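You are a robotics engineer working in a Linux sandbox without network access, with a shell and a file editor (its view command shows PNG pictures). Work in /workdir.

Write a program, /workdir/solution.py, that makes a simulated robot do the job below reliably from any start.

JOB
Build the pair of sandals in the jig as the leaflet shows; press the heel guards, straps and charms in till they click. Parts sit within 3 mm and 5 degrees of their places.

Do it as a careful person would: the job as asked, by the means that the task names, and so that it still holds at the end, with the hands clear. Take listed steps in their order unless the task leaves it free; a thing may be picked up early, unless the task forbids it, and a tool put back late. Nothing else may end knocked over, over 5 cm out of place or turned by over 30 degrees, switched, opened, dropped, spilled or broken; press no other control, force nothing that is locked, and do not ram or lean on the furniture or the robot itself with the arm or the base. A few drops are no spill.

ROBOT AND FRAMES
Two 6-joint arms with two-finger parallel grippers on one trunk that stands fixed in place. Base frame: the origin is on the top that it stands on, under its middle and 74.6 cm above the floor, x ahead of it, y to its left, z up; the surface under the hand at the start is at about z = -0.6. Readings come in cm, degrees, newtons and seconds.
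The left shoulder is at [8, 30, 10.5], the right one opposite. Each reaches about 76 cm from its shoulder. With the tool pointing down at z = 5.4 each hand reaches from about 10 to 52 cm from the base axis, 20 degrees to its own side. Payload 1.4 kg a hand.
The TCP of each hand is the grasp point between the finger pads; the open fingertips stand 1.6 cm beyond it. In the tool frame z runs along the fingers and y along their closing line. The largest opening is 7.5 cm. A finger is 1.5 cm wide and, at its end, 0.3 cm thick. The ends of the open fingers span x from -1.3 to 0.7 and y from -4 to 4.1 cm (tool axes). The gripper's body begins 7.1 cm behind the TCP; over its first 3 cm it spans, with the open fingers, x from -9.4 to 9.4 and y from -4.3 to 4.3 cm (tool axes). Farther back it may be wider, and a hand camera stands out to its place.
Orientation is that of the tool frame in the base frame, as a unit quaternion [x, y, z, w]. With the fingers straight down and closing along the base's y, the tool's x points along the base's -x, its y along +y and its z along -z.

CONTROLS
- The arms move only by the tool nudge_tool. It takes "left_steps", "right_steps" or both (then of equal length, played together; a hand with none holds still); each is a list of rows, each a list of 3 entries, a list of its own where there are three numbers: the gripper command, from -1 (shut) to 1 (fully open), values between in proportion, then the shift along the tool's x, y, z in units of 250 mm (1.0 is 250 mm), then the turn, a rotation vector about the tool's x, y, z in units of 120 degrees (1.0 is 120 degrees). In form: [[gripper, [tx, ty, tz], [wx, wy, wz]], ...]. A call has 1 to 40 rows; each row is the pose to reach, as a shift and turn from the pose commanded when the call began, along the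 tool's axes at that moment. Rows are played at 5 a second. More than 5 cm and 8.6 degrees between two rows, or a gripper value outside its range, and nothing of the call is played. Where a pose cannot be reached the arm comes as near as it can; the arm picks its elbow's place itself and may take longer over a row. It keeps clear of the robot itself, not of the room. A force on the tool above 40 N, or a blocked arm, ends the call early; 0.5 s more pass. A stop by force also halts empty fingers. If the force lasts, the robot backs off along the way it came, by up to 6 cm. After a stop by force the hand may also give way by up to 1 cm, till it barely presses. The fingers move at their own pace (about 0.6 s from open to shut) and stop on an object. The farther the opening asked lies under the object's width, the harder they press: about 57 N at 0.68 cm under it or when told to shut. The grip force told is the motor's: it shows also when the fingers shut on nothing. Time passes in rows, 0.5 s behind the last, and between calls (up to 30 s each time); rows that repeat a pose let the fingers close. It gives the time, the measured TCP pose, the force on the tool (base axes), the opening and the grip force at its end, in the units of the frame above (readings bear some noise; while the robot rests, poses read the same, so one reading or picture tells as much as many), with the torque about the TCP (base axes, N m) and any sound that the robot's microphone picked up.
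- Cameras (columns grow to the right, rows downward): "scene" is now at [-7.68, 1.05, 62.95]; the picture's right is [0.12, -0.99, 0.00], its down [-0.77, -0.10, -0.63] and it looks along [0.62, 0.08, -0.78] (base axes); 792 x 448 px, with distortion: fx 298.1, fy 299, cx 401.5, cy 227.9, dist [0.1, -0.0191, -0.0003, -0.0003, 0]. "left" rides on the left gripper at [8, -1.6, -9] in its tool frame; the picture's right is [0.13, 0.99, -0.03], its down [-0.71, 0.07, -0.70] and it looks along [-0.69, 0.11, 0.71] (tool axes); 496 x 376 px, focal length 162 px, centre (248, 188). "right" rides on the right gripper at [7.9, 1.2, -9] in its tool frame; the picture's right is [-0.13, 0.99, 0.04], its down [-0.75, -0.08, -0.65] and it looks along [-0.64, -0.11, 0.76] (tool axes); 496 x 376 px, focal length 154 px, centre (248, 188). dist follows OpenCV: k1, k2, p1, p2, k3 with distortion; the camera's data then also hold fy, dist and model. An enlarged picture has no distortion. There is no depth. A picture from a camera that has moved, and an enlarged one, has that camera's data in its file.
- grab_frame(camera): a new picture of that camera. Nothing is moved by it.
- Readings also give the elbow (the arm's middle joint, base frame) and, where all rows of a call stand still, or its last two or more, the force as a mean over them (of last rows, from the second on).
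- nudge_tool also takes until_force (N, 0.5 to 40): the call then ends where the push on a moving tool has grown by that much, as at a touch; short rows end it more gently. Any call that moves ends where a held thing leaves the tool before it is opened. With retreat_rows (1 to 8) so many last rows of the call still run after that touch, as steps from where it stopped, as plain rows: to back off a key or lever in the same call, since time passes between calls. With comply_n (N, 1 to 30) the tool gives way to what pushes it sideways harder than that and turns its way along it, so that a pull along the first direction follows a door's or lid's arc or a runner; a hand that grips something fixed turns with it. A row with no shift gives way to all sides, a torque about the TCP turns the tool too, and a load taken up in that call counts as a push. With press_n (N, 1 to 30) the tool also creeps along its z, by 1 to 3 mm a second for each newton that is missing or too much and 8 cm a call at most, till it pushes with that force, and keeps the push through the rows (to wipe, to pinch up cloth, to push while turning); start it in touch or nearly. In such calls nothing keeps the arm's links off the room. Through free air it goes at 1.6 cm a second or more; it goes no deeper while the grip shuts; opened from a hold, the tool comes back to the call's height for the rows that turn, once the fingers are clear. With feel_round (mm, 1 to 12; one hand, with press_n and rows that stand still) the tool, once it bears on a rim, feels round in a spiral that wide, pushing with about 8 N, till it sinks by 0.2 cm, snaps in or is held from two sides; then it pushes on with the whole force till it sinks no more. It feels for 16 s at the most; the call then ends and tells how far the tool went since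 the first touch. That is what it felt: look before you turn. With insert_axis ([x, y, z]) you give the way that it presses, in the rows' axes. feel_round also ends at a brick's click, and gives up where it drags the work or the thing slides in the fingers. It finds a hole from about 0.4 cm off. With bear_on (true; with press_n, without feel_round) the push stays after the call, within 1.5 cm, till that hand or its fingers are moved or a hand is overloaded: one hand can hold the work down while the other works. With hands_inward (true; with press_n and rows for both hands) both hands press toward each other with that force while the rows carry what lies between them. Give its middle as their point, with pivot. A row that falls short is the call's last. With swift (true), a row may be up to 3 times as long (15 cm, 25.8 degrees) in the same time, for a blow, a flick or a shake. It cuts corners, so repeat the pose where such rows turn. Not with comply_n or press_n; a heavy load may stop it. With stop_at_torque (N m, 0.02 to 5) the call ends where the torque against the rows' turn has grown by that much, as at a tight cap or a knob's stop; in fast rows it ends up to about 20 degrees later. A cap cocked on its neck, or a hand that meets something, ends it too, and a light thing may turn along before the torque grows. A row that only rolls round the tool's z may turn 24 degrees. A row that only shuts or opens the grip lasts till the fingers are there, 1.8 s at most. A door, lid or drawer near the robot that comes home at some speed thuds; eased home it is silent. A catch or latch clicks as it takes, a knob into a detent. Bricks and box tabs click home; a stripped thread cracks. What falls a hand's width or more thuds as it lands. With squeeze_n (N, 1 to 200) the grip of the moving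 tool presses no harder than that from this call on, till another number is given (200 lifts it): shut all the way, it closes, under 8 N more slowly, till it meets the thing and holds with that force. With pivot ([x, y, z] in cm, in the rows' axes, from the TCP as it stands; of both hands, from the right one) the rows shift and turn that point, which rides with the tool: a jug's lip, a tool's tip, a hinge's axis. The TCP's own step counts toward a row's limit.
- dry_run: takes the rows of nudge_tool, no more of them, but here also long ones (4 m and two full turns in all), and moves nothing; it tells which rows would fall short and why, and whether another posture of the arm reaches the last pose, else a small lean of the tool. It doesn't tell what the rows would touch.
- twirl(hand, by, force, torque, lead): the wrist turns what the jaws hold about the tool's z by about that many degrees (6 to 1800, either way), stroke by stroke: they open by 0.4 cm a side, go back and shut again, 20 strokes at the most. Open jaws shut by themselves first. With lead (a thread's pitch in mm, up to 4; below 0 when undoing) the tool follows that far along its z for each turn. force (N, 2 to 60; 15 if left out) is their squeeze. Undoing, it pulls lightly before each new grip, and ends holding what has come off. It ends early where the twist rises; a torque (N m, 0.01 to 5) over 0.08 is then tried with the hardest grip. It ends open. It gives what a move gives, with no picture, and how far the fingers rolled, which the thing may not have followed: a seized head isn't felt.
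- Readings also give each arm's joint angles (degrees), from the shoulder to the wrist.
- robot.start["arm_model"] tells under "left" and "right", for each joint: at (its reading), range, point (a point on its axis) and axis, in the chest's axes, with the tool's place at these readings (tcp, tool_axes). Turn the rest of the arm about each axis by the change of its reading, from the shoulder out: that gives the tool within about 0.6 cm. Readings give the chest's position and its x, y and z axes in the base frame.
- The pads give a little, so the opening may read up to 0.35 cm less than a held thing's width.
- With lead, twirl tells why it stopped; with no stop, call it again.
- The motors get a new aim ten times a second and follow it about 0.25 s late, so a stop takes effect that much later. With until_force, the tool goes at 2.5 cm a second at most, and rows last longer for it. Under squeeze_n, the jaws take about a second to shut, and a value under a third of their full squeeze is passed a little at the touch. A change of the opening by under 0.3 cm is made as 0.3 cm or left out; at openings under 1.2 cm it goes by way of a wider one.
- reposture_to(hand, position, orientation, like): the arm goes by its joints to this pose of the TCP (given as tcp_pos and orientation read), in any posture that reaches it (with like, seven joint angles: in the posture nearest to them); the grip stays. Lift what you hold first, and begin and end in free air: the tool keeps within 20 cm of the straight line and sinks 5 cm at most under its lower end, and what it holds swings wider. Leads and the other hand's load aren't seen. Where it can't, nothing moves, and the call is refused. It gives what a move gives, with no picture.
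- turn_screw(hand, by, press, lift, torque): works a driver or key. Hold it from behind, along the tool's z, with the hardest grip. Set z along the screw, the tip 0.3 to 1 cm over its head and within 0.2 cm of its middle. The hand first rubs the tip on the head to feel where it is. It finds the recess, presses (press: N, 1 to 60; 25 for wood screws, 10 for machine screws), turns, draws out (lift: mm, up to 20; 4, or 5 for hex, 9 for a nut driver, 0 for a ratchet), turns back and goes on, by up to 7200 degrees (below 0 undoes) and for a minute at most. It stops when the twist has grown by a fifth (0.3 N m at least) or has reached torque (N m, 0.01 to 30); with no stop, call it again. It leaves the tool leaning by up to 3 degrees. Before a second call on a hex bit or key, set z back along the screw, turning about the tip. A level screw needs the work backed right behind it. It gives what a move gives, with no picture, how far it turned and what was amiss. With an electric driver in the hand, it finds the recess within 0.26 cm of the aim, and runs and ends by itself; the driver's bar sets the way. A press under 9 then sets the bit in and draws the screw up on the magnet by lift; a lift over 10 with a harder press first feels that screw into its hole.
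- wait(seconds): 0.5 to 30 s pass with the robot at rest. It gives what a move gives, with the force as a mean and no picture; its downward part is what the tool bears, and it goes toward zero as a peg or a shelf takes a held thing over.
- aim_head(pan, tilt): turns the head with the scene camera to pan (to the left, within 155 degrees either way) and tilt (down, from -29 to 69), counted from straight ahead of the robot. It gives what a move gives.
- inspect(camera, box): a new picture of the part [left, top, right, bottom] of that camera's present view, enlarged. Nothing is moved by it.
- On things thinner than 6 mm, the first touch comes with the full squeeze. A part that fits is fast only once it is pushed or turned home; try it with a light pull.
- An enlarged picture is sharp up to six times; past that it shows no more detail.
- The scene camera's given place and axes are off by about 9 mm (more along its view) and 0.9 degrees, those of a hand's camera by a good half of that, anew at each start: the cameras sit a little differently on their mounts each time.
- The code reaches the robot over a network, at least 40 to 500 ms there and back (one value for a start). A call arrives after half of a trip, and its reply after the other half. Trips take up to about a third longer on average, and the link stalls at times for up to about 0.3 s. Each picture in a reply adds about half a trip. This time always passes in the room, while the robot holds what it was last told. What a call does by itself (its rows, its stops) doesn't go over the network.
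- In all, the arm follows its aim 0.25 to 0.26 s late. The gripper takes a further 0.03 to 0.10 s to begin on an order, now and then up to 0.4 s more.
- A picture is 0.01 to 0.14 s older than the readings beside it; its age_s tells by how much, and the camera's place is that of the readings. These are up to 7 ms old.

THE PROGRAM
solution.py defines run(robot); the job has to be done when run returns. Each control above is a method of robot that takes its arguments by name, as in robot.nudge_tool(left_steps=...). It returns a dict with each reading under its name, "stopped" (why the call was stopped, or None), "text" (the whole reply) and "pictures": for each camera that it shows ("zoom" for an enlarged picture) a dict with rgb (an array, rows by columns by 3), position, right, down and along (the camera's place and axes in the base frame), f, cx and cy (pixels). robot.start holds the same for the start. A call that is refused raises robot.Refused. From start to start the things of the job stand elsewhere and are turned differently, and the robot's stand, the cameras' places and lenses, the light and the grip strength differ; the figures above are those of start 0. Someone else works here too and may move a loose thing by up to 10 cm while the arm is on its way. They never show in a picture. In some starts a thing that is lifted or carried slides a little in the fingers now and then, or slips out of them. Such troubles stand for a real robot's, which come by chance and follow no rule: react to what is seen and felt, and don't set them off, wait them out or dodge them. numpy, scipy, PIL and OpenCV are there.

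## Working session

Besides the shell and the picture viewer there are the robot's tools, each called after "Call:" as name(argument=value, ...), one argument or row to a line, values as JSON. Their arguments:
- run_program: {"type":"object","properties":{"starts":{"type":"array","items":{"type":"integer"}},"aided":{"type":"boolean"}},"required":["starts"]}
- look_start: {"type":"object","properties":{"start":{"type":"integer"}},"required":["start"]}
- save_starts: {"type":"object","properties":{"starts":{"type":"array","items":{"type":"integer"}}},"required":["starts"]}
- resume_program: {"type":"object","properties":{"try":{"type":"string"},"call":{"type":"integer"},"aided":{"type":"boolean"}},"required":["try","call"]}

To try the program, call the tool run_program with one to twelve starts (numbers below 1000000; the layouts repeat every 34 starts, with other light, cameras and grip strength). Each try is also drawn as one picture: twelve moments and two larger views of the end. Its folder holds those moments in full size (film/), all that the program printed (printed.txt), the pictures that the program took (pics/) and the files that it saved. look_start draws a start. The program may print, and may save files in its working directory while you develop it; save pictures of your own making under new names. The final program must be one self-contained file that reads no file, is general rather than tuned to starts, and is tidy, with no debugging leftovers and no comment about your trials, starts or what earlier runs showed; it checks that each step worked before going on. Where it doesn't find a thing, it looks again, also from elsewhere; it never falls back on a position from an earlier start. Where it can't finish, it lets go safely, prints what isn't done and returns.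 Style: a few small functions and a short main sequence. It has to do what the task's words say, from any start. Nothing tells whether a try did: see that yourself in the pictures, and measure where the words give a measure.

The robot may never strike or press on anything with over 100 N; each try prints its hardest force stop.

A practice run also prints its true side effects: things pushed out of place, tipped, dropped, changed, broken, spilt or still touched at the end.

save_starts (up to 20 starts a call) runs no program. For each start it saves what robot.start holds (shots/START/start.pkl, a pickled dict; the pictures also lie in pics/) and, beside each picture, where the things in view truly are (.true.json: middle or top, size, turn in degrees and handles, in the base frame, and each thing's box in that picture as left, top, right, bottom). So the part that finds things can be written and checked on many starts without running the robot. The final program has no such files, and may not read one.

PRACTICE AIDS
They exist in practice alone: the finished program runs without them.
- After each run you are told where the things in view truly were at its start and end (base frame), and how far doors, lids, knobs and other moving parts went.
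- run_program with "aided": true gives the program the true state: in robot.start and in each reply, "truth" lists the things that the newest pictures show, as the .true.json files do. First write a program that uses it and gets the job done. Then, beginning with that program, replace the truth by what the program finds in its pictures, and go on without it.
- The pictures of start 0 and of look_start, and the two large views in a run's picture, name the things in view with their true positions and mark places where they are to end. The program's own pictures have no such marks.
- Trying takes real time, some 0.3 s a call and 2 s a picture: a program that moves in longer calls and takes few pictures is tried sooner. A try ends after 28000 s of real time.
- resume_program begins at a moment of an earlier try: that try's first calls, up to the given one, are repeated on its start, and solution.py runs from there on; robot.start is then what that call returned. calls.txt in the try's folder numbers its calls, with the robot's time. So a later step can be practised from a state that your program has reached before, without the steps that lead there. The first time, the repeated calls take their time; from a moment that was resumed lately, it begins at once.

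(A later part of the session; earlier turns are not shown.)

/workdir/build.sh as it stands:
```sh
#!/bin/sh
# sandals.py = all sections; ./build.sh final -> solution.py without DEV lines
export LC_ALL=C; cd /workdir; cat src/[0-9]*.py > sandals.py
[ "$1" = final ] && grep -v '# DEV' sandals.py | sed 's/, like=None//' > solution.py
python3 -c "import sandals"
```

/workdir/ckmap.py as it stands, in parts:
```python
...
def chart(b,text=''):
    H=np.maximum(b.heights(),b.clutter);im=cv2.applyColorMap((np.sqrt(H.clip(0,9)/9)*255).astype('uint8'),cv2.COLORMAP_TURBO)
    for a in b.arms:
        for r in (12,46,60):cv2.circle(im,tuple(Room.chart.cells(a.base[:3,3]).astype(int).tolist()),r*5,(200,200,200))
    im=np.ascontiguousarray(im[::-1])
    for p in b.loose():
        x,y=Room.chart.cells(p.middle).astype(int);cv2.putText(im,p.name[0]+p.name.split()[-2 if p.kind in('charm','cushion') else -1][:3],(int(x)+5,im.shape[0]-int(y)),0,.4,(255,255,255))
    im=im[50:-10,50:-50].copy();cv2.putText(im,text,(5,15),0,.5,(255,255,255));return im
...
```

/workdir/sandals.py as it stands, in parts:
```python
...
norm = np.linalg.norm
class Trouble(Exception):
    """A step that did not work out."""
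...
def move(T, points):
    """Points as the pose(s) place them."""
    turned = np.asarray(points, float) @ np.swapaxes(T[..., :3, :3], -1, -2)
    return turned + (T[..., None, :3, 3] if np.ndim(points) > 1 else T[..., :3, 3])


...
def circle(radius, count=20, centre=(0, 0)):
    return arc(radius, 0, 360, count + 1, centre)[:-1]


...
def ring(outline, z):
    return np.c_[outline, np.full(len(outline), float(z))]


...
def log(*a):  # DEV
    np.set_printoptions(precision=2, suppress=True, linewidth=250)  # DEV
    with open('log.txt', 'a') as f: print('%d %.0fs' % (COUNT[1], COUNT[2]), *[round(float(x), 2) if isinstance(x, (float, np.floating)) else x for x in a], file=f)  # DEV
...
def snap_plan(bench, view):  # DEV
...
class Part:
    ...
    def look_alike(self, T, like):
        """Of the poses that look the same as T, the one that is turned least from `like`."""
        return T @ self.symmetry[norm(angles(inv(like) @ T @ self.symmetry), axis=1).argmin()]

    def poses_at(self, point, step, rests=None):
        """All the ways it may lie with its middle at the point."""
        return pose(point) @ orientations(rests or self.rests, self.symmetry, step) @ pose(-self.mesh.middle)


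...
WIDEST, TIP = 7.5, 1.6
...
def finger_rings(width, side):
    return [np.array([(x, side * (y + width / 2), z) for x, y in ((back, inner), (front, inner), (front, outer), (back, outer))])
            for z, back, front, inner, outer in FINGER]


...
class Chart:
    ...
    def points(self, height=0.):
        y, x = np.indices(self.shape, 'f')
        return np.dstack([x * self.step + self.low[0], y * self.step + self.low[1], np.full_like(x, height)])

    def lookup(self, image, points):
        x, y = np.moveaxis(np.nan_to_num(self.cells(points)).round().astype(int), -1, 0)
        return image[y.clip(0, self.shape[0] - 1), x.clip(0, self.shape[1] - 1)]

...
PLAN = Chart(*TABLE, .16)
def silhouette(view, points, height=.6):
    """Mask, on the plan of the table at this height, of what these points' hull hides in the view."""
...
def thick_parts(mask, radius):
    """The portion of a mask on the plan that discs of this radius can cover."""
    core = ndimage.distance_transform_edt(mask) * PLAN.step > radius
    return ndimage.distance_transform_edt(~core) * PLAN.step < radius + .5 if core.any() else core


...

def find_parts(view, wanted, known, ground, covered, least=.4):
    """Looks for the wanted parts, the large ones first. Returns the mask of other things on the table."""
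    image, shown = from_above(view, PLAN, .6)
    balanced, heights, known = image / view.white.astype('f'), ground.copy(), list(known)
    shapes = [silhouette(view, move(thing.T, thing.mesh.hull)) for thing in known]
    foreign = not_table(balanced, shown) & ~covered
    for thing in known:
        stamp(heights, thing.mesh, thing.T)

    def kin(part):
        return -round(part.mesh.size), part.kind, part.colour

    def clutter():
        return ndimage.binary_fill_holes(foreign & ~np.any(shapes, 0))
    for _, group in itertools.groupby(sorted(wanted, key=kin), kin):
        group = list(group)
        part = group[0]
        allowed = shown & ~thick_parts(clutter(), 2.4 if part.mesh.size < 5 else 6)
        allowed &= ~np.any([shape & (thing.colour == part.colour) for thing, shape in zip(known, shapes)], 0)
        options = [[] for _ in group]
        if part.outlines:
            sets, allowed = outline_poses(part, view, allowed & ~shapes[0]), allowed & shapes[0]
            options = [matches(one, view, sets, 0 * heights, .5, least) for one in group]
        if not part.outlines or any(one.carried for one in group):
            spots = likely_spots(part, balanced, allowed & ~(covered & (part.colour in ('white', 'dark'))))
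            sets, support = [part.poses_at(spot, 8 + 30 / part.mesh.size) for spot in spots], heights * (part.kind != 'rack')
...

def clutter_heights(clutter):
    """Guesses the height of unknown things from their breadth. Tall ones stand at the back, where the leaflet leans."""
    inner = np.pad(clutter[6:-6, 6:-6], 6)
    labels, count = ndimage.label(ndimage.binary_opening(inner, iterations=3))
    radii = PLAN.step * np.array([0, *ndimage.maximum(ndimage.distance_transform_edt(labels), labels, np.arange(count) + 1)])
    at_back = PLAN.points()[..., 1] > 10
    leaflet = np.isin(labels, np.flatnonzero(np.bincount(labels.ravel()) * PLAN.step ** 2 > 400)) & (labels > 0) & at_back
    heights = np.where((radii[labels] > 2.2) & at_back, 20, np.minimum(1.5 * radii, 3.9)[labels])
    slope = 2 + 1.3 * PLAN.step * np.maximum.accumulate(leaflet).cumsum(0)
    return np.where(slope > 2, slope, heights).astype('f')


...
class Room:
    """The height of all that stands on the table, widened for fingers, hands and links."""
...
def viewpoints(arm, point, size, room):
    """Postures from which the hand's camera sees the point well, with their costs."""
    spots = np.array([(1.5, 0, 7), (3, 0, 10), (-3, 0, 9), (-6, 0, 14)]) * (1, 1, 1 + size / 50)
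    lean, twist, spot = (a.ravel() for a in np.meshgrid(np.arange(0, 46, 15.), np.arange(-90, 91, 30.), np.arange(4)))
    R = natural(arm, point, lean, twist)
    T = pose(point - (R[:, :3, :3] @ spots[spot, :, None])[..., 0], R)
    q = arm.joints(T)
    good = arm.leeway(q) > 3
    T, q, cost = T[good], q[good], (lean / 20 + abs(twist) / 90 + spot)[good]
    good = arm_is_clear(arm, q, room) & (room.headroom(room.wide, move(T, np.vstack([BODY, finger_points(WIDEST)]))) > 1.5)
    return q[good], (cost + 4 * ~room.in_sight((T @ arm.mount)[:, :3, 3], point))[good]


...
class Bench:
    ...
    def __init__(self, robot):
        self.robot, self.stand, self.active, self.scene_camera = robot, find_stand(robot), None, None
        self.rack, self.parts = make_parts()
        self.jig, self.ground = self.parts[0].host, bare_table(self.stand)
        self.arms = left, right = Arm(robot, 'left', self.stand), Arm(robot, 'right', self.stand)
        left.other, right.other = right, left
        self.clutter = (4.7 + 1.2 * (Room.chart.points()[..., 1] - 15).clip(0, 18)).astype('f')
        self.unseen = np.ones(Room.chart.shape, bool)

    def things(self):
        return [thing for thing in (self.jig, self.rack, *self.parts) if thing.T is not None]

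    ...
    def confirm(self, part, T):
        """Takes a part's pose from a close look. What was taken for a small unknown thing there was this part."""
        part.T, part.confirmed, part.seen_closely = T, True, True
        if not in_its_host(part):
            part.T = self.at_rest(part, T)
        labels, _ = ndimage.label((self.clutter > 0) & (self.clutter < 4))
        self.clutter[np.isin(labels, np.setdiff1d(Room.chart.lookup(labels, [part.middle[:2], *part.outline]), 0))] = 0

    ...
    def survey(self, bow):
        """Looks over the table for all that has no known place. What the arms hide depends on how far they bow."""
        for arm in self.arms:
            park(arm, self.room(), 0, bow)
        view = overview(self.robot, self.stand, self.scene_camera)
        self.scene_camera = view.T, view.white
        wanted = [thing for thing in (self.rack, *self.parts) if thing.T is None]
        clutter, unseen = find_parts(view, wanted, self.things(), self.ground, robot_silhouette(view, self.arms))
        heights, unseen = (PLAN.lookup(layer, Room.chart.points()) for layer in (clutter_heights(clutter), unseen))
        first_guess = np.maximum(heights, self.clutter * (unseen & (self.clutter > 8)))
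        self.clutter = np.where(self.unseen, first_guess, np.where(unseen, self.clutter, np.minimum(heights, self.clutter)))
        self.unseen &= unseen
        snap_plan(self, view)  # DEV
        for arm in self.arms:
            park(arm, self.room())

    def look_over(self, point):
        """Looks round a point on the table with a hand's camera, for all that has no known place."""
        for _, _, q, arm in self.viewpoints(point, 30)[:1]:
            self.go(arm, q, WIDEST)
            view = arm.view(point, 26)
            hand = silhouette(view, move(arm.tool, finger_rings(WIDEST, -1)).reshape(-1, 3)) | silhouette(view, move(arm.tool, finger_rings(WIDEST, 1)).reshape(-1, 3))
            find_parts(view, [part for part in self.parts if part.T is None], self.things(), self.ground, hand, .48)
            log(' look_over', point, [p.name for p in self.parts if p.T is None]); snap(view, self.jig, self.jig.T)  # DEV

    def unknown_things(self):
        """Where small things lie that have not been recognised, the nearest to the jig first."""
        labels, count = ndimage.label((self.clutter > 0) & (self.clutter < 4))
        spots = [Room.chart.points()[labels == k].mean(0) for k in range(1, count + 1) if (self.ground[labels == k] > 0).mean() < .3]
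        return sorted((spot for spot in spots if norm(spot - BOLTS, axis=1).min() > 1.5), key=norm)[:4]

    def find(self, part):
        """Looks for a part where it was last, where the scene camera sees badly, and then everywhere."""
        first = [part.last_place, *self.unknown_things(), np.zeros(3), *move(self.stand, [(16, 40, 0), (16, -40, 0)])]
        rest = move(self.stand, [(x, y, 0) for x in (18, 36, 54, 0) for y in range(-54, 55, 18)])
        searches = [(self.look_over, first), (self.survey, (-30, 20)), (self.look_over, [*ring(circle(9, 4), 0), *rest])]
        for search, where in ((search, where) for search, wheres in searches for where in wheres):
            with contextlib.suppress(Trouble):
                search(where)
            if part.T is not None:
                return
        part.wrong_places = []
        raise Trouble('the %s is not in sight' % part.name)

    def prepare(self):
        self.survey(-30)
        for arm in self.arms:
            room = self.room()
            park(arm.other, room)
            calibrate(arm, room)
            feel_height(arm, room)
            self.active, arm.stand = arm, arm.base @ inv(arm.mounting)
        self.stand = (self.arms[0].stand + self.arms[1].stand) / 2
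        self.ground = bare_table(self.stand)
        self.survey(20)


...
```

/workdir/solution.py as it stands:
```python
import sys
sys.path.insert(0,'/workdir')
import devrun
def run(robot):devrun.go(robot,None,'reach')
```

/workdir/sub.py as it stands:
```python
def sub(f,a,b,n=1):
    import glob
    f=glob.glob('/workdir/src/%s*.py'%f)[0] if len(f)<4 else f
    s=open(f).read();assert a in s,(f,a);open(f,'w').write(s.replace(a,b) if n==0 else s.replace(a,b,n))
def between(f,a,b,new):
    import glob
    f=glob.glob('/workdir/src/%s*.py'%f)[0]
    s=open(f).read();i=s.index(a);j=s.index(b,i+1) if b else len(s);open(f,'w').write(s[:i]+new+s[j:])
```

```bash
cd /workdir && cat src/4_*.py; sed -n 75,200p src/2_*.py
```

```text
# ------------------------------------------------------------------ the arms

LINKS = [('z', (0, 0, 0)), ('y', (2, 0, 0)), ('y', (0, 0, 26.4)), ('y', (-6, 0, 24.5)), ('x', (0, 0, 7.4)), ('z', (0, 0, 0))]
TOOL = pose((4.4, 0, 16.63))
LIMITS = np.array([(-145, 145), (-88, 118), (24, 175), (-88, 88), (-88, 88), (-118, 118)])
FRICTION = np.array([.25, .7, -.55, .55, .55, .4])  # how far each joint trails its command, signed for dithering
STIFFNESS = np.array([2.44, 2.44, 2.44, .305, .305, .305])  # N cm per square degree
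WIDEST, TIP = 7.5, 1.6
# A finger's cross-sections: z, back and front x, inner and outer y
FINGER = np.array([(TIP, -.5, .65, .005, .2), (-1.1, -3, .65, .08, .68), (-3, -5, .65, .2, 1.5), (-5.2, -8.5, .65, .28, 2.55)])


def chain(q):
    """Frames of the six joints and of the tool, in the arm's own frame."""
    frames = [np.eye(4)]
    for j, (axis, offset) in enumerate(LINKS):
        frames.append(frames[-1] @ pose(offset) @ turn(axis, q[..., j]))
    return np.stack(frames[1:] + [frames[-1] @ TOOL], -3)


def forward(q):
    return chain(q)[..., -1, :, :]


def inverse(T):
    """Joint angles for tool poses in the arm's own frame; NaN where out of reach."""
    wrist = (T @ inv(TOOL))[..., :3, 3]
    q1 = np.arctan2(wrist[..., 1], wrist[..., 0])
    R = turn('z', -np.degrees(q1)) @ T
    pitch = (np.arctan2(R[..., 0, 2], R[..., 2, 2]) + np.pi / 4) % (2 * np.pi) - np.pi / 4
    x, z = norm(wrist[..., :2], axis=-1) - 2 - 7.4 * np.sin(pitch), wrist[..., 2] - 7.4 * np.cos(pitch)
    upper, fore = 26.4, np.hypot(6, 24.5)
    cos = (x * x + z * z - upper ** 2 - fore ** 2) / (2 * upper * fore)
    bend = np.arccos(np.where(abs(cos) < 1, cos, np.nan))
    q2 = np.arctan2(x, z) - np.arctan2(fore * np.sin(bend), upper + fore * np.cos(bend))
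    q3 = bend + np.arctan2(6, 24.5)
    q5, q6 = -np.arcsin(np.clip(R[..., 1, 2], -1, 1)), np.arctan2(R[..., 1, 0], R[..., 1, 1])
    return np.degrees(np.stack([q1, q2, q3, pitch - q2 - q3, q5, q6], -1))


def leeway(q):
    """Degrees to the nearest joint limit; those of a nearly straight elbow add little reach and count less."""
    return np.nan_to_num(np.minimum((q - LIMITS[:, 0]) / (1, 1, 3, 1, 1, 1), LIMITS[:, 1] - q).min(-1), nan=-99)


def jacobian(q):
    """How the tool shifts and turns with each joint."""
    places = forward(q + np.r_[np.zeros((1, 6)), .01 * np.eye(6)])
    return gap(places[0], places[1:]).T / .01


def gravity_loads(q):
    """Rough moments of the arm's weight about its joints."""
    frames = chain(q)
    places, axes = frames[..., :6, :3, 3], np.stack([frames[..., j, :3, 'xyz'.index(a)] for j, (a, _) in enumerate(LINKS)], -2)
    masses = np.array([0, .6, 1.1, .75, .65, .8])
    centres = np.concatenate([places[..., :5, :], move(frames[..., 5, :, :], [(0, 0, 8.8)])], -2)
    levers = np.einsum('jk,...kx->...jx', np.triu(np.ones((6, 6))) * masses, centres) - masses[::-1].cumsum()[::-1, None] * places
    return (np.cross(levers, (0, 0, -.1)) * axes).sum(-1)


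def finger_rings(width, side):
    return [np.array([(x, side * (y + width / 2), z) for x, y in ((back, inner), (front, inner), (front, outer), (back, outer))])
            for z, back, front, inner, outer in FINGER]


def finger_triangles(width):
    return np.vstack([loft(*finger_rings(width, side)) for side in (-1, 1)])


def finger_points(width):
    """Points on both fingers, for one opening or many."""
    points = []
    for z in TIP - np.array([0, .25, .5, .8, 1.2, 1.8, 2.7, 3.6, 4.6, 5.7, 6.8]):
        back, front, inner, outer = (np.interp(-z, -FINGER[:, 0], column) for column in FINGER.T[1:])
        points += itertools.product(np.linspace(back, front, 5), (-outer, -inner, inner, outer), [z])
    return points + np.sign(points) * (0, .5, 0) * np.asarray(width)[..., None, None]


class Arm:
    """One arm: what its motors read (`read`), where its joints truly are (`q`), and its moves."""

    # Calibration terms: base pose, camera mount, joint offsets, and the joints' sag and play under load
    USUAL = np.array([[0] * 6, [0] * 6, [0] * 6, [.02, .04, .02, .2, .22, .2], [.14, .33, .15, .1, .11, .14]])
    SPREAD = np.array([[1.5, 1.5, 1.5, 1, 1.5, 2], [.45, .45, .8, .5, .5, .5], [1e-3, 1, 1.5, 2, 2, 2],
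                       [.01, .02, .06, .15, .15, .1], [.05, .12, .05, .08, .05, .05]])

    def __init__(self, robot, side, stand):
        self.robot, self.side, self.stand, self.other = robot, side, stand, None
        self.mounting = pose((6, 30 if side == 'left' else -30, 10.5))
        self.picture = robot.start['pictures'][side]
        self.given_base, self.given_mount = stand @ self.mounting, inv(self.tool_reading(robot.start)) @ inv(self.mounting) @ camera_pose(self.picture)
        self.sightings, self.touches, self.bias, self.opening, self.white = [], [], np.zeros(6), WIDEST, np.full(3, 150.)
        self.load, self.grasp, self.span, self.clicked, self.barred = None, None, None, False, []
        self.use(self.USUAL)
        self.take_readings(robot.start)
        self.synchronise()
        self.home = self.q

    def use(self, terms):
        self.terms, self.base = terms, nudged(self.given_base, terms[0])
        self.mount = self.given_mount @ nudged(np.eye(4), terms[1])

    def errors(self, read, drive=0.):
        loads = gravity_loads(read) - np.degrees(STIFFNESS) / 100 * drive
        return self.terms[2] + self.terms[3] * loads + self.terms[4] * np.tanh(loads / (.27, .2, .35, .08, .14, .18))

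    def tool_reading(self, reply):
        R = Rotation.from_quat(reply[self.side + '_orientation']).as_matrix()
        return inv(self.mounting) @ pose(reply[self.side + '_tcp_pos'], R)

    def take_readings(self, reply):
        """Blends the joint readings with the tool's finer position reading."""
        a, sign = reply[self.side + '_joint angles'], -1 if self.side == 'left' else 1
        read = np.array([sign * a[0], a[1], a[3], a[4], sign * (a[5] - 90), sign * a[6]])
        slopes, miss = jacobian(read), gap(forward(read), self.tool_reading(reply))
        trust = slopes.T / np.array([.015, .015, .015, .08, .08, .08]) ** 2
        self.read = read + np.linalg.solve(np.eye(6) / .04 ** 2 + trust @ slopes, trust @ miss)
        self.reply, self.width = reply, reply[self.side + '_grip_width']

    def synchronise(self):
        """Commands the present pose outright, so that the next rows start from a known command."""
        self.command = self.read
        for back in (0, .5, 2):
            target = self.read.clip(LIMITS[:, 0] + back, LIMITS[:, 1] - back) - (0, 0, back, 0, 0, 0)
            T = self.mounting @ forward(target)
            try:
                self.take_readings(self.robot.reposture_to(
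                    hand=self.side, position=T[:3, 3].tolist(), like=self.reply[self.side + '_joint angles'],
                    orientation=Rotation.from_matrix(T[:3, :3]).as_quat().tolist()))
            except self.robot.Refused:
                continue
            self.command = target
            return

    @property
    def q(self):
        return self.read + self.errors(self.read, self.command - self.read)

    @property
    def tool(self):
        return self.place(self.q)

    def place(self, q):
        return self.base @ forward(q)

    def joints(self, T):
        return inverse(inv(self.base) @ T)

    def leeway(self, q):
        return leeway(q - self.terms[2])

    def calibrate(self):
        """Fits the arm's errors to all sightings and touches of the jig."""
        read, drive, seen = (np.array(column) for column in zip(*self.sightings))

        def misses(x):
            self.use(x.reshape(5, 6) * self.SPREAD + self.USUAL)
            placed = self.place(read + self.errors(read, drive)) @ self.mount @ seen
            felt = [move(self.place(at + self.errors(at, push)), finger_points(0))[:, 2].min() - JIG_TOP for at, push in self.touches]
            return np.r_[(gap(np.eye(4), placed) / [.05, .05, .05, .12, .12, .12]).ravel(), np.array(felt) / .015, x]
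        best = least_squares(misses, ((self.terms - self.USUAL) / self.SPREAD).ravel(), loss='soft_l1', f_scale=2.5, max_nfev=20)
        misses(best.x)
        return best.fun[:6 * len(read)].reshape(-1, 6)  # DEV

    def rows(self, commands):
        steps = inv(forward(self.command)) @ forward(commands)
        return {self.side + '_steps': [[self.opening / 3.75 - 1, (s[:3, 3] / 25).tolist(), (w / 120).tolist()] for s, w in zip(steps, angles(steps))]}

    def play(self, commands, **options):
        for first in range(0, len(commands), 24):
            part = np.array(commands[first:first + 24])
            try:
                self.take_readings(self.robot.nudge_tool(**self.rows(part), **options))
            except self.robot.Refused as refusal:
                self.synchronise()
                raise Trouble(refusal)
            self.command = part[-1]
            self.clicked |= any(sound in self.reply['text'] for sound in ('snap', 'click'))
            if self.reply['stopped'] or 'short' in self.reply['text']:
                why = self.reply['stopped'] or 'the arm fell short'
                log('STOP', self.reply['stopped'], self.reply['text'][:0], self.read, part[-1])  # DEV
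                if not self.reply['stopped']:
                    self.barred.append(self.command + self.errors(self.command))
                for arm in self, self.other:  # a stop resets the commands of both
                    arm.take_readings(self.reply)
                    arm.synchronise()
                if 'squeeze_n' not in options:
                    raise Trouble(why)

    def commands(self, path):
        return path - self.errors(path - self.terms[2]) + self.bias

    def shake(self, path, strengths, extra=0., **options):
        """Follows the tool poses while all joints shake, by so many times their friction, and then stands still."""
        q = self.joints(path)
        if self.leeway(q).min() < 0:
            raise Trouble('the %s arm cannot reach there' % self.side)
        commands = self.commands(q) + extra
        shakes = np.outer(strengths * (-1) ** np.arange(len(path)), FRICTION)
        self.play(np.vstack([commands + shakes, commands[-1:]]), **options)

    def glide(self, goal, settle=0, stride=.8, extra=0.):
        """Moves the tool straight to the goal; a fading shake of `settle` rows more takes out the joints' friction."""
        start = self.tool
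        step = gap(start, goal)
        count = int(max(norm(step[:3]), norm(step[3:]) / 3) / stride) + 2
        shares = np.r_[np.linspace(0, 1, count + 1)[1:], np.ones(settle)]
        path = np.array([nudged(start, share * step) for share in shares])
        self.shake(path, np.r_[np.full(count, 2.5), np.linspace(2.8, 1, settle)], extra)

    def settle(self, goal, tolerance, points=((0, 0, TIP),)):
        """Glides to the goal till these points of the tool lie within the tolerance of their places."""
        for _ in range(4):
            self.glide(goal, 10)
            self.bias = (self.bias + .25 * (self.joints(goal) - self.q).clip(-.4, .4)).clip(-.35, .35)
            miss = norm((move(self.tool, points) - move(goal, points)) * (1, 1, .6), axis=1).max()
            log('  settle', miss, gap(goal, self.tool))  # DEV
            if miss < tolerance:
                break
        return miss

    def rise(self, height):
        """Goes straight up, as far as the arm can."""
        goals = pose(np.outer(np.linspace(height, .2, 8), (0, 0, 1))) @ self.tool
        self.glide(goals[np.argmax(self.leeway(self.joints(goals)) > 1)], 1, .5)

    def give(self, T, point):
        """How far the joints give for each newton with which a point that rides with the tool presses down."""
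        force, lever = -self.base[2, :3], self.base[:3, :3].T @ (point - T[:3, 3])
        return jacobian(self.joints(T)).T @ np.r_[force, np.radians(np.cross(lever, force))] / STIFFNESS

    def stir(self, T, point, reach, twist):
        """Presses lightly with the point while the tool circles round the pose and turns to and fro."""
        phase = np.linspace(0, 1, 22)
        size, way = abs(np.sin(np.pi * phase)) ** .5, np.exp(4j * np.pi * phase)
        steps = np.c_[reach * way.real, reach * way.imag, np.zeros((22, 3)), twist * np.sin(6 * np.pi * phase)] * size[:, None]
        self.shake(np.array([nudged(T, step) for step in steps]), np.full(22, 2.8), 3 * self.give(T, point))

    def push(self, T, point, forces):
        """Presses straight down with the point, with these forces one after the other."""
        self.shake(np.array([T] * len(forces)), np.full(len(forces), 2.), np.outer(forces, self.give(T, point)))

    def touch_down(self, T, level):
        """Lowers the fingers from the pose till they touch a surface near this level. Returns the surface's height."""
        T = lift(level - .2 - move(T, finger_points(self.width))[:, 2].min()) @ T
        self.glide(T, 2, .4)
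        self.push(T, move(T, (0, 0, TIP)), np.array([1, 2, 3, 3, 3, 3]))
        return move(self.tool, finger_points(self.width))[:, 2].min()

    def grip(self, opening, squeeze=200):
        self.opening = np.clip(opening, 0, WIDEST)
        self.play([self.command] * 3, squeeze_n=squeeze)

    def view(self, point, size):
        """An enlarged picture of the ball of this size around the point."""
        camera = self.tool @ self.mount
        reply = self.robot.inspect(camera=self.side, box=zoom_box(View(self.picture, camera), point, size, 31))
        LAST[:] = reply, self  # DEV
        return View(reply['pictures']['zoom'], camera, self.white)
    """A five-fold outline from half a sector, which runs from a notch to the point at the toe end."""
    sector = np.vstack([half, mirror(half[1:-1])])
    return np.vstack([sector @ turn('z', 72 * k)[:2, :2].T for k in range(5)])


CHARMS = {
    'cloud': both_halves(np.array([(0, -.49), (.621, -.49), (.81, -.396), (.896, -.195), (.898, -.02), (.697, .195), (.487, .226),
                                   (.435, .454), (.221, .616), (0, .659)])),
    'ball': circle(.78, 24),
    'star': five_times(np.array([(.309, .425), (.077, .842), (0, .878)])),
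    'diamond': rounded(1.37, 1.37, .195, 3) @ turn('z', 45)[:2, :2],
    'heart': both_halves(np.array([(0, -.773), (.086, -.69), (.742, .021), (.819, .256), (.745, .524), (.52, .7), (.226, .703), (0, .531)])),
    'flower': five_times(np.array([(.323, .446), (.293, .632), (.169, .764), (0, .815)]))}


def stable_rests(mesh, symmetry):
    """Directions, in a shape's own frame, that may point down while it lies at rest."""
    planes = ConvexHull(mesh.hull).equations
    normals, depths = planes[:, :3], -planes @ (*mesh.centre_of_mass, 1)
    feet = mesh.centre_of_mass + normals * depths[:, None]
    stable = ((feet @ normals.T + planes[:, 3]).max(1) < .02) & (depths < 2.2 * depths.min() + .1)
    rests = []
    for normal in normals[stable][np.argsort(depths[stable])]:
        if all((symmetry[:, :3, :3] @ normal @ rest).max() < .9 for rest in rests):
            rests.append(normal)
    return rests


def steadiness(mesh, rest):
    """By how many degrees a shape can be tipped before it falls off this rest."""
    points = move(righted(rest), mesh.hull - mesh.centre_of_mass)
    foot = points[points[:, 2] < points[:, 2].min() + .003 * mesh.size]
    return np.degrees(np.arctan2((foot[:, :2] @ circle(1).T).max(0).min(), -foot[0, 2]))


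def orientations(rests, symmetry, step):
    """Turns that lay a shape on each of these rests at all headings, leaving out look-alikes."""
    turns = []
    for rest in rests:
        alike = (symmetry[:, :3, :3] @ rest @ rest > .999).sum()
        turns += list(turn('z', np.arange(0, 360 / alike, step)) @ righted(rest))
    return np.array(turns)


def folds(count):
    return turn('z', np.arange(count) * 360 / count)


class Part:
    """A thing on the table. Its place is `seat` in the frame of its `host`, which it enters by `entry` cm."""

    def __init__(self, name, kind, mesh, colour, symmetry=folds(1), host=None, seat=None, entry=0., outlines=None):
        self.name, self.kind, self.mesh, self.colour, self.symmetry = name, kind, mesh, colour, symmetry
        self.host, self.seat, self.entry, self.outlines = host, seat, entry, outlines
        self.rests = stable_rests(mesh, symmetry) if kind in ('guard', 'strap', 'charm') else [np.array([0, 0, -1.])]
        self.T, self.last_place, self.wrong_places, self.sights, self.failed_holds, self.presses = None, np.zeros(3), [], [], [], 0
        self.placed = self.clicked = self.confirmed = self.seen_closely = self.carried = self.turned_over = False

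    @property
    def middle(self):
        return move(self.T, self.mesh.middle)

    @property
    def seats(self):
        """Its place as it may be turned there, all looking alike."""
        return self.host.T @ self.seat @ self.symmetry

    @property
    def outline(self):
        """The ground that it covers."""
        return cv2.convexHull(move(self.T, self.mesh.hull)[:, :2].astype('f'))[:, 0]

    def distance_to(self, points):
        """From the ground that it covers to the nearest of the points; below 0 for one inside."""
        outline = self.outline
        return -max(cv2.pointPolygonTest(outline, (float(p[0]), float(p[1])), True) for p in points)

    def lose(self):
        self.last_place = self.middle * (1, 1, 0)
        self.wrong_places = [] if self.confirmed else self.wrong_places + [self.last_place]
        self.T, self.confirmed, self.seen_closely = None, False, False

    def look_alike(self, T, like):
        """Of the poses that look the same as T, the one that is turned least from `like`."""
        return T @ self.symmetry[norm(angles(inv(like) @ T @ self.symmetry), axis=1).argmin()]

    def poses_at(self, point, step, rests=None):
        """All the ways it may lie with its middle at the point."""
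        return pose(point) @ orientations(rests or self.rests, self.symmetry, step) @ pose(-self.mesh.middle)


def make_parts():
    """The rack, and the parts in the order of the leaflet."""
    jig = Part('jig', 'jig', JIG, 'dark')
    jig.T, jig.placed = np.eye(4), True
    feet = [('left', mirror, -5, 'orange', [('cloud', 'white', 1), ('ball', 'blue', 24), ('star', 'yellow', 5)]),
            ('right', np.array, 5, 'teal', [('diamond', 'green', 4), ('heart', 'red', 1), ('flower', 'purple', 5)])]
    either_end = np.array([np.eye(4), lift(GUARD_HEIGHT) @ turn('y', 180)])
    either_face = np.array([np.eye(4), lift(CUSHION_HEIGHT) @ turn('y', 180)])
    parts = []
    for foot, flip, x, colour, charms in feet:
        sole = Part(foot + ' sole', 'sole', sole_mesh(flip), 'white', folds(1), jig, pose((x, 0, POCKET_FLOOR + SOLE_HEIGHT)), .6,
                    [flip(SOLE), flip(RECESS)])
        strap = Part(colour + ' strap', 'strap', strap_mesh(), colour, folds(1), sole, pose((0, 2.98, -1.24)), 1.24)
        parts += [sole, strap,
                  Part(colour + ' heel guard', 'guard', guard_mesh(), colour, either_end, sole, pose((0, -5.63, -1.26)), 1.26),
                  Part(foot + ' footbed', 'footbed', footbed_mesh(flip, LETTERS[foot]), 'cream', folds(1), sole, lift(-RECESS_DEPTH),
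                       RECESS_DEPTH, [flip(BED)])]
        for name, outline, shade, count, at in ('round', ROUND, 'blue', 24, ROUND_AT), ('square', SQUARE, 'pink', 2, SQUARE_AT):
            parts.append(Part('%s %s cushion' % (foot, name), 'cushion', Mesh([prism(outline, 0, CUSHION_HEIGHT)], .12), shade,
                              (folds(count)[:, None] @ either_face).reshape(-1, 4, 4), sole, pose((*at, .05 - WELL_DEPTH)), .75))
        for y, (name, shade, count) in zip((-1.9, 0, 1.9), charms):
            parts.append(Part('%s %s charm' % (shade, name), 'charm', charm_mesh(CHARMS[name]), shade, folds(count), strap,
                              pose((0, y, STRAP_HEIGHT)), PEG))
    parts.sort(key=lambda part: ('sole', 'cushion', 'footbed', 'guard', 'strap', 'charm').index(part.kind))
    return Part('rack', 'rack', rack_mesh(), 'dark', folds(2)), parts
```

```bash
cd /workdir && sed -n 95,215p src/3_*.py; cat src/1z*.py; cat R L
```

```text
    change = colours[:, 2:] - colours[:, :-2]
    contrast = np.sqrt((change.mean(2) ** 2 + 3 * change.var(2)) / (colours[:, 1:-1].mean(2) + 15))
    a, b, c = contrast[:, :-2], contrast[:, 1:-1], contrast[:, 2:]
    peak = (b > a) & (b >= c)
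    offsets = steps[2:-2] + scale * peak * (c - a) / np.maximum(2 * (2 * b - a - c), 1e-6)
    return offsets, peak * b * b / (b * b + .08 + .3 / scale ** 2)


def match_edges(mesh, T, view, found, offsets, strengths, width):
    """For each sample: how its pixel follows the pose, the miss to its likeliest edge, and that edge's worth."""
    points = move(T, mesh.points[found.index])
    seen = move(inv(view.T), points)
    pixels, normals = view.pixels(seen), found.normals
    misses = offsets - ((pixels - found.pixels) * normals).sum(1)[:, None]
    worths = strengths * np.exp(-.5 * (misses / width) ** 2)
    best = np.arange(len(points)), worths.argmax(1)
    slope = np.c_[normals * view.focal, -(normals * (pixels - view.centre)).sum(1)] / seen[:, 2:] @ view.T[:3, :3].T
    slopes = np.c_[slope, np.radians(np.cross(points - T[:3, 3], slope))]
    return np.c_[slopes, misses[best], worths[best], found.weight]


def fit(mesh, guess, views, spread, blockers=None, scales=(4, 2, 1, 1), axes=np.eye(3), start=None):
    """The pose near the guess at which the shape's edges lie on those in the views, and the share that do."""
    T = guess if start is None else start
    prior = np.kron(np.eye(2), axes.T) / np.array(spread)[:, None]
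    prior = prior.T @ prior
    for scale in scales:
        scans = [(view, edges(mesh, T, view, blockers)) for view in views]
        scans = [(view, found, *scan(view, found, scale)) for view, found in scans if len(found.index) > 5]
        if not scans:
            return T, 0.
        for width in scale * np.array([3, 2.2, 1.6, 1.2, .9, .7]):
            rows = np.vstack([match_edges(mesh, T, *s, width) for s in scans])
            slopes, (miss, worth, weight) = rows[:, :6], rows[:, 6:].T
            trusted = slopes.T * weight * worth / (worth + .15) / (4 * width * width)
            T = nudged(T, np.linalg.solve(prior + trusted @ slopes, trusted @ miss - prior @ gap(guess, T)))
    return T, weight @ worth / weight.sum()


def edge_field(image):
    """Each pixel's edge strength (0 to 1) and the doubled angle of its gradient, as a complex number."""
    image = image.astype('f')
    grey = image.mean(2, keepdims=True)
    image = grey + 1.7 * (image - grey)
    slope = (cv2.Sobel(image, -1, 1, 0) + 1j * cv2.Sobel(image, -1, 0, 1)) / 4
    field = (slope * slope).mean(2) / (grey[..., 0] + 15)
    return field / (abs(field) + 1)


# Hue (degrees), its tolerance and the range of saturation, after white balance
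COLOURS = {'blue': (-153, 20, .3, 9), 'pink': (-15, 16, .25, .8), 'cream': (53, 14, .27, .62), 'orange': (32, 13, .5, 9),
           'teal': (178, 18, .3, 9), 'yellow': (53, 12, .58, 9), 'green': (105, 28, .3, 9), 'red': (4, 19, .5, 9),
           'purple': (-88, 25, .22, 9), 'white': (0, 999, -1, .09), 'dark': (0, 999, -1, .25)}


def chroma(balanced):
    """Colour as a complex number: its angle is the hue, its length the saturation."""
    red, green, blue = np.moveaxis(np.log(balanced + .03), -1, 0)
    return red - (green + blue) / 2 + .866j * (green - blue)


def tint(balanced, colour):
    """How much each pixel looks like this colour, from 0 to 1."""
    hue, tolerance, least, most = COLOURS[colour]
    c = chroma(balanced)
    off = np.degrees(np.angle(c * np.exp(-1j * np.radians(hue)).astype('F')))
    inside = np.minimum(abs(c) - least, most - abs(c)) / .1 + .5
    level = balanced.max(-1)
    bright = {'white': level - .45, 'dark': np.minimum(.62 - level, 9 * level)}.get(colour, level - .08) / .15
    return (np.exp(-(off / tolerance) ** 4) * inside.clip(0, 1) * bright.clip(0, 1)).astype('f')


def evidence(image, white, colour, border):
    """Maps of how well an outline (16 directions) or a crease (8) would lie on each pixel."""
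    image = cv2.GaussianBlur(image.astype('f'), (0, 0), .6)
    field, shade = edge_field(image), tint(image / white.astype('f'), colour)
    ways = np.exp(2j * np.pi * np.arange(16) / 16).astype('F')
    creases = [abs(field) * ((field / (abs(field) + 1e-6) / way ** 2).real.clip(0, 1)) ** 2 for way in ways[:8]]
    outlines = []
    for k, way in enumerate(ways):
        inside, outside = (ndimage.shift(shade, (step * way.imag, step * way.real), order=1) for step in (1.8, -1.8))
        outlines.append(creases[k % 8] + inside * (1 - outside) - .6)
    maps = [cv2.GaussianBlur(m.astype('f'), (0, 0), .8) for m in outlines + [.6 * (c - .2) for c in creases]]
    return np.pad(maps, ((0, 0), (border, border), (border, border)))


def search(mesh, poses, view, reach, colour, blockers=None, detail=50):
    """Slides each pose across the view, by up to `reach` cm, to where it matches best: scores and poses."""
    depth = move(inv(view.T), move(poses[0], mesh.middle))[2]
    scale = min(1., detail * depth / (mesh.size * view.focal[0]))
    per_cm = scale * view.focal[0] / depth
    r = int(reach * per_cm) + 1
    small = cv2.resize(view.rgb, None, fx=scale, fy=scale, interpolation=cv2.INTER_AREA)
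    windows = np.lib.stride_tricks.sliding_window_view(evidence(small, view.white, colour, r + 1), (2 * r + 1,) * 2, (1, 2))
    scores, slid = [], []
    for T in poses:
        found = edges(mesh, T, view, blockers)
        x, y = ((found.pixels + .5) * scale + .5).round().astype(int).T
        way = np.round(np.arctan2(*found.normals.T[::-1]) * 8 / np.pi).astype(int)
        rays = np.c_[(found.pixels + 2 * found.normals / scale - view.centre) / view.focal, np.ones(len(x))]
        rim = found.outline & ~hidden(999 * rays, move(inv(view.T) @ T, mesh.tri))
        total = np.tensordot(found.weight.astype('f'), windows[np.where(rim, way % 16, 16 + way % 8), y, x], 1)
        dy, dx = np.unravel_index(total.argmax(), total.shape)
        scores.append(total.max() * mesh.step / (3 * mesh.size))
        slid.append(pose(view.T[:3, :2] @ (dx - r, dy - r) / per_cm) @ T)
    return np.array(scores), np.array(slid)


def best_pose(part, poses, view, reach, spread, tries=4, blockers=None):
    """The best fit among the poses that match best when slid across the view: its score, pose and share of edges."""
    scores, slid = search(part.mesh, poses, view, reach, part.colour, blockers)
    pixel = part.mesh.size * view.focal[0] / norm(slid[0, :3, 3] - view.T[:3, 3]) / 50
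    scales = np.maximum(1, np.array([1.5, 1, .6, .3]) * pixel)
    fits = [fit(part.mesh, slid[i], [view], spread, blockers, scales) for i in np.argsort(-scores)[:tries]]
    fitted = np.array([T for T, _ in fits])
    scores = (search(part.mesh, fitted, view, 0, part.colour, blockers)[0] + [share for _, share in fits]) / 2
    return scores.max(), *fits[scores.argmax()]
NOTE, LAST, COUNT = [''], [None, None], [0, 0, 0.]  # DEV
def log(*a):  # DEV
    np.set_printoptions(precision=2, suppress=True, linewidth=250)  # DEV
    with open('log.txt', 'a') as f: print('%d %.0fs' % (COUNT[1], COUNT[2]), *[round(float(x), 2) if isinstance(x, (float, np.floating)) else x for x in a], file=f)  # DEV
def snap(view, thing, T, blockers=None, squash=None):  # DEV
    import pickle, os  # DEV
    os.makedirs('snaps', exist_ok=True); COUNT[0] += 1; v = copy.copy(view); v.blurs = {}; v.rgb = cv2.imencode('.png', view.rgb)[1]  # DEV
    pickle.dump(dict(view=v, name=thing.name, guess=thing.T, squash=squash, T=T, blockers=None if blockers is None else blockers.astype('f'), tool=LAST[1].tool, width=LAST[1].width, truth=LAST[0].get('truth')), open('snaps/%04d.pkl' % COUNT[1], 'wb'))  # DEV
def snap_plan(bench, view):  # DEV
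    import pickle  # DEV
    im = np.ascontiguousarray(np.clip(from_above(view, PLAN, .6)[0] / view.white * 170, 0, 255).astype('uint8')[..., ::-1]); u = Room.chart.lookup(bench.clutter, PLAN.points())  # DEV
    im[u > 0] = im[u > 0] * .6 + np.where(u[u > 0, None] > 8, (0, 60, 100), (100, 0, 100))  # DEV
    for p in bench.things(): cv2.polylines(im, [PLAN.cells(p.outline).round().astype('int32')], 1, (255, 255, 0))  # DEV
    cv2.imwrite('plan%04d.png' % COUNT[1], im[::-1]); v = copy.copy(view); v.blurs = {}; v.rgb = cv2.imencode('.jpg', view.rgb, [1, 97])[1]  # DEV
    pickle.dump(dict(view=v, q=[a.q for a in bench.arms], stand=bench.stand, T={p.name: p.T for p in bench.things()}), open('plan%04d.pkl' % COUNT[1], 'wb'))  # DEV
#!/usr/bin/env python3
"""R runprefix : one compact line per start"""
import sys,glob,re
for r in sorted(glob.glob('/workdir/runs/%s*'%sys.argv[1]),key=lambda r:int(r.split('start')[1])):
    out=[];
    for l in open(r+'/log.txt'):
        w=l.split()
        if len(w)<3 or not w[0].isdigit():
            if 'Error' in l:out.append(l.strip()[:90])
            continue
        k=w[2]
        if k=='==':out.append('|'+w[3][0]+(w[4] if w[4]!='heel' else 'guard')[:3]+' ')
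        elif k in('aside','direct','shove','look_over','overview'):out.append({'aside':'a','direct':'D','shove':'S','look_over':'l','overview':'O'}[k])
        elif k=='depth':out.append('.')
        elif k=='misfit':out.append('m')
        elif k=='turn_over':out.append('F')
        elif k=='TROUBLE':
            for a,b in(('not where','gone'),('missed','miss'),('has moved','moved'),('does not sit','sit'),('left the tool','drop'),('go into','entry'),('no hand','nohand'),('not in its seat','seat'),('clear way','way'),('fell short','short'),('cannot reach','reach'),('in sight','unseen'),('force','FORCE'),('',' '.join(w[3:])[-50:])):
                if a in l:out.append('<%s@%s>'%(b,w[0]));break
        elif k in('GAVE','CRASH'):out.append(' %s@%s '%(k,w[0]))
        n=w[0]
    print(r.split('start')[-1],n,re.sub(r'l{5,}',lambda m:'l%d'%len(m[0]),re.sub(r'\|\w+ a?D\.{1,2}m{1,2}(?=\||$)','|',''.join(out))))
#!/bin/sh
# L run [regex to drop] : compact log
grep -v "options\| jig \|settle${2:+\|$2}" /workdir/runs/$1/log.txt | sed 's/  */ /g; s/\[ /[/g; s/ \]/]/g; s/\([ [-]\)0\./\1./g; s/ [0-9]*s / /; s/ charm//g; s/ cushion//g; s/ heel//g; s/recognise .* -> /rec /' | cut -c1-${W:-170}
```

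```bash
cd /workdir && ls runs | tail -30 | tr '\n' ' '; for r in runs/047* runs/048*; do echo $r $(grep '==' $r/log.txt | tail -1); done; ./R 047; du -sh runs; df -h /workdir | tail -1; nproc; free -g | head -2
```

```text
046_start70 046_start71 046_start74 046_start75 047_start76 047_start77 047_start78 047_start79 047_start80 047_start81 048_start110 048_start111 048_start112 048_start113 048_start114 048_start115 048_start82 048_start83 048_start84 048_start85 049_start141 049_start144 049_start145 049_start147 049_start148 049_start154 049_start157 049_start159 049_start166 049_start168 runs/047_start76 1661 3809s == purple flower charm real 3117 cpu 754
runs/047_start77 1836 3221s == purple flower charm real 2397 cpu 392
runs/047_start78
runs/047_start79 973 2379s == purple flower charm real 1655 cpu 167
runs/047_start80 1270 2680s == purple flower charm real 1853 cpu 156
runs/047_start81 1126 2219s == purple flower charm real 1674 cpu 185
runs/048_start110 1446 2813s == teal heel guard real 2014 cpu 253
runs/048_start111 1006 2029s == teal heel guard real 1422 cpu 189
runs/048_start112 1144 1739s == orange heel guard real 1389 cpu 302
runs/048_start113 435 808s == teal heel guard real 649 cpu 56
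runs/048_start114 557 1318s == teal heel guard real 886 cpu 66
runs/048_start115 1584 2733s == teal heel guard real 1849 cpu 238
runs/048_start82 995 2677s == teal heel guard real 1594 cpu 223
runs/048_start83 1310 2477s == teal heel guard real 1968 cpu 157
runs/048_start84 908 2442s == orange heel guard real 1795 cpu 87
runs/048_start85 992 1869s == teal heel guard real 1490 cpu 125
76 1689 O|lsol aaD.m||||rrou SlSlD.m||||ogua a<sit@415><gone@430>laD.<gone@489>laD.mm|tgua aD..mmFaaaa<sit@691><gone@706>lD.mmFaaa<sit@796><gone@811>lD..<gone@857>llll<gone@895>llll<gone@933> GAVE@933 ||tstr aD<sit@1002>D...mm|wclo Slaa.<gone@1105>la<miss@1123>aa.D........m|||gdia aaaaaaaaaaaaaaaa GAVE@1598 ||
77 1865 Olll<gone@101>lll<gone@115>lll<gone@129>l23|lsol aaD.m||||rrou D<moved@417><gone@425>lD.mm|rsqu SlSlaSll<gone@522>l24<unseen@646>llSl<nohand@672><nohand@674><nohand@676><nohand@678><nohand@680><nohand@682><nohand@684><nohand@686><nohand@688> GAVE@688 |lfoo <nohand@691><nohand@693><nohand@695><nohand@697><nohand@699><nohand@701><nohand@703><nohand@705><nohand@707><nohand@709><nohand@711><nohand@713><nohand@715><nohand@717><nohand@719><nohand@721> GAVE@721 ||ogua a<reach@752>a<sit@764><gone@780>lllla<reach@817>a<reach@824>Sla<sit@847><gone@862>llllSla<sit@919><gone@934>lllla<reach@975><gone@989>lSlSlSl GAVE@1020 |tgua SlaD.mm||tstr D.....mm<seat@1181>aD..mm|wclo Sl<gone@1248>ll<gone@1260>lll<gone@1274>l14Sl<gone@1387>ll<gone@1399>lll<gone@1412>l17<gone@1524>l8<gone@1614>lll<gone@1627>lll<gone@1639> GAVE@1639 |bbal D...m||gdia D<reach@1721>D.m|rhea aaD..mm|
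78 131 Ollll CRASH@131 
79 1002 O|lsol aD<drop@133><gone@147>llllD.m||lrou D.mmm||||||ogua aD.mmFaaaD.mm|tgua Sla<moved@578>SlSlSlSlSl<nohand@631><nohand@636><nohand@638><nohand@644><nohand@646><nohand@652><nohand@654><nohand@660><nohand@662> GAVE@662 |||wclo aa.D.m|bbal D<moved@819>D.m|ysta <nohand@848><nohand@851><nohand@854><nohand@856><nohand@859><nohand@862><nohand@864><nohand@867><nohand@870><nohand@872><nohand@875><nohand@878><nohand@880><nohand@883><nohand@886><nohand@888> GAVE@888 |||
80 1301 O|lsol aaD.m||||rrou SlSlaSlSlSlSlSlSla<nohand@384><nohand@387><nohand@389>SlSl<nohand@411> GAVE@411 ||||ogua <gone@520>lla<sit@539><gone@552>llllSlSlSla<sit@631><gone@645>llll<nohand@677><nohand@679><nohand@682>SlSlaD.<gone@763> GAVE@763 |tgua a<sit@780><gone@795>lllla<drop@843><gone@855>la<sit@871><gone@886>la<sit@901><gone@916>laD.mm||tstr D...mm|wclo aa.D<sit@1114>D..m||||rhea D...m|
81 1153 Olll|lsol aaD.m||lrou D<FORCE@224>D.m||rrou S<short@280>D<FORCE@286>D.m||||ogua a<sit@416><gone@430>llllaD.mmFaa<sit@551>D.<gone@594>llllaD<short@657>aaaaaa GAVE@774 ||ostr <gone@838>laD.mm||wclo aa.D.m|bbal D<reach@998>D..m||||
9.5G	runs
/dev/vda        252G   12G   70G  15% /
2
               total        used        free      shared  buff/cache   available
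Mem:               3           0           3           0           0           3
```

```bash
cd /workdir && cp -r src src_049 && cat > e1.py <<'EOF'
from sub import *
sub('5_','def find_parts(view, wanted, known, ground, covered, least=.4):','def find_parts(view, wanted, known, ground, covered, least=.4, region=True):')
sub('5_',"allowed = shown & ~thick_parts(","allowed = shown & region & ~thick_parts(")
sub('5_','''def clutter_heights(clutter):''','''def clutter_heights(clutter, unseen):''')
sub('5_','''    return np.where(slope > 2, slope, heights).astype('f')''','''    hidden_back = np.interp(PLAN.points()[..., 1], (17.7, 33), (8, 26), left=0) * unseen
    return PLAN.lookup(np.maximum(np.where(slope > 2, slope, heights), hidden_back).astype('f'), Room.chart.points())''')
sub('7_','''self.unseen = np.ones(Room.chart.shape, bool)''','''self.unseen = np.ones(PLAN.shape, bool)''')
between('7_',"        heights, unseen = (PLAN.lookup(layer","        snap_plan(self, view)",'''        clutter = np.where(self.unseen, clutter, (clutter | unseen) & (Room.chart.lookup(self.clutter, PLAN.points()) > 0))
        self.unseen &= unseen
        self.clutter = clutter_heights(clutter, self.unseen)
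''')
between('7_',"            hand = silhouette(view, move(arm.tool, finger_rings","            log(' look_over'",'''            hand = np.any([silhouette(view, move(arm.tool, np.vstack(finger_rings(WIDEST, side)))) for side in (-1, 1)], 0)
            region = (norm(PLAN.points() - point, axis=-1) < 20) & (Room.chart.lookup(self.clutter, PLAN.points()) < 4)
            find_parts(view, [part for part in self.parts if part.T is None], self.things(), self.ground, hand, .48, region)
''')
between('7_',"    def find(self, part):","    def prepare(self):",'''    def searches(self, part):
        """Ways to look for a part: where it was last, among unknown things, where the scene camera sees badly, and everywhere."""
        first = [np.zeros(3), *move(self.stand, [(16, 40, 0), (16, -40, 0)])]
        rest = [*ring(circle(9, 4), 0), *move(self.stand, [(x, y, 0) for x in (18, 36, 54, 0) for y in range(-54, 55, 18)])]
        ways = [(self.look_over, part.last_places[-1:]), (part.suppose, self.unknown_things() * (part.mesh.size < 5)),
                (self.look_over, first), (self.survey, (-30, 20)), (self.look_over, rest)]
        return [(search, where) for search, wheres in ways for where in wheres]

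    def find(self, part):
        """Goes on with the search for a part till there is something that may be it."""
        part.searches = part.searches or self.searches(part)
        while part.searches:
            search, where = part.searches.pop(0)
            with contextlib.suppress(Trouble):
                search(where)
            if part.T is not None:
                return
        part.wrong_places = []
        raise Trouble('the %s is not in sight' % part.name)

''')
sub('7_',"part.T, part.confirmed, part.seen_closely = T, True, True","part.T, part.confirmed, part.seen_closely, part.searches = T, True, True, []")
sub('2_',"        self.T, self.last_place, self.wrong_places, self.sights, self.failed_holds, self.presses = None, np.zeros(3), [], [], [], 0\n",
"        self.T, self.presses = None, 0\n        self.last_places, self.wrong_places, self.searches, self.sights, self.failed_holds = [], [], [], [], []\n")
between('2_',"    def lose(self):","    def look_alike(",'''    def suppose(self, spot):
        self.T = self.poses_at(spot + (0, 0, .6), 360)[0]

    def lose(self):
        (self.last_places if self.confirmed else self.wrong_places).append(self.middle * (1, 1, 0))
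        self.last_places = self.last_places or self.wrong_places[:1]
        self.T, self.wrong_places, self.confirmed, self.seen_closely = None, self.wrong_places * (not self.confirmed), False, False

''')
sub('6_',"np.meshgrid(np.arange(0, 46, 15.),","np.meshgrid(np.arange(-30, 46, 15.),")
sub('6_',"(lean / 20 + abs(twist) / 90 + spot)","(np.maximum(lean, -3 * lean) / 20 + abs(twist) / 90 + spot)")
EOF
python3 e1.py && grep -n "last_place\b" src/*.py *.py | grep -v "^sandals\|^e1" ; ./build.sh; cat ckmap.py | head -20
```

```text
"""ckmap.py run call [run call ...] -> v/a.png height maps"""
import sys,glob
from devrun import *
def near(run,call):
    c=[int(f[-8:-4]) for f in glob.glob(f'/workdir/runs/{run}/ck*.pkl')];return loadck(run,min(c,key=lambda x:abs(x-int(call))))
def chart(b,text=''):
    H=np.maximum(b.heights(),b.clutter);im=cv2.applyColorMap((np.sqrt(H.clip(0,9)/9)*255).astype('uint8'),cv2.COLORMAP_TURBO)
    for a in b.arms:
        for r in (12,46,60):cv2.circle(im,tuple(Room.chart.cells(a.base[:3,3]).astype(int).tolist()),r*5,(200,200,200))
    im=np.ascontiguousarray(im[::-1])
    for p in b.loose():
        x,y=Room.chart.cells(p.middle).astype(int);cv2.putText(im,p.name[0]+p.name.split()[-2 if p.kind in('charm','cushion') else -1][:3],(int(x)+5,im.shape[0]-int(y)),0,.4,(255,255,255))
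    im=im[50:-10,50:-50].copy();cv2.putText(im,text,(5,15),0,.5,(255,255,255));return im
def sheet(ims,cols=2):
    ims=ims+[0*ims[0]]*(-len(ims)%cols);cv2.imwrite('v/a.png',np.vstack([np.hstack(ims[i:i+cols]) for i in range(0,len(ims),cols)]))
if __name__=='__main__':
    a=sys.argv[1:];sheet([chart(near(r,c),r+' '+c) for r,c in zip(a[::2],a[1::2])])
```

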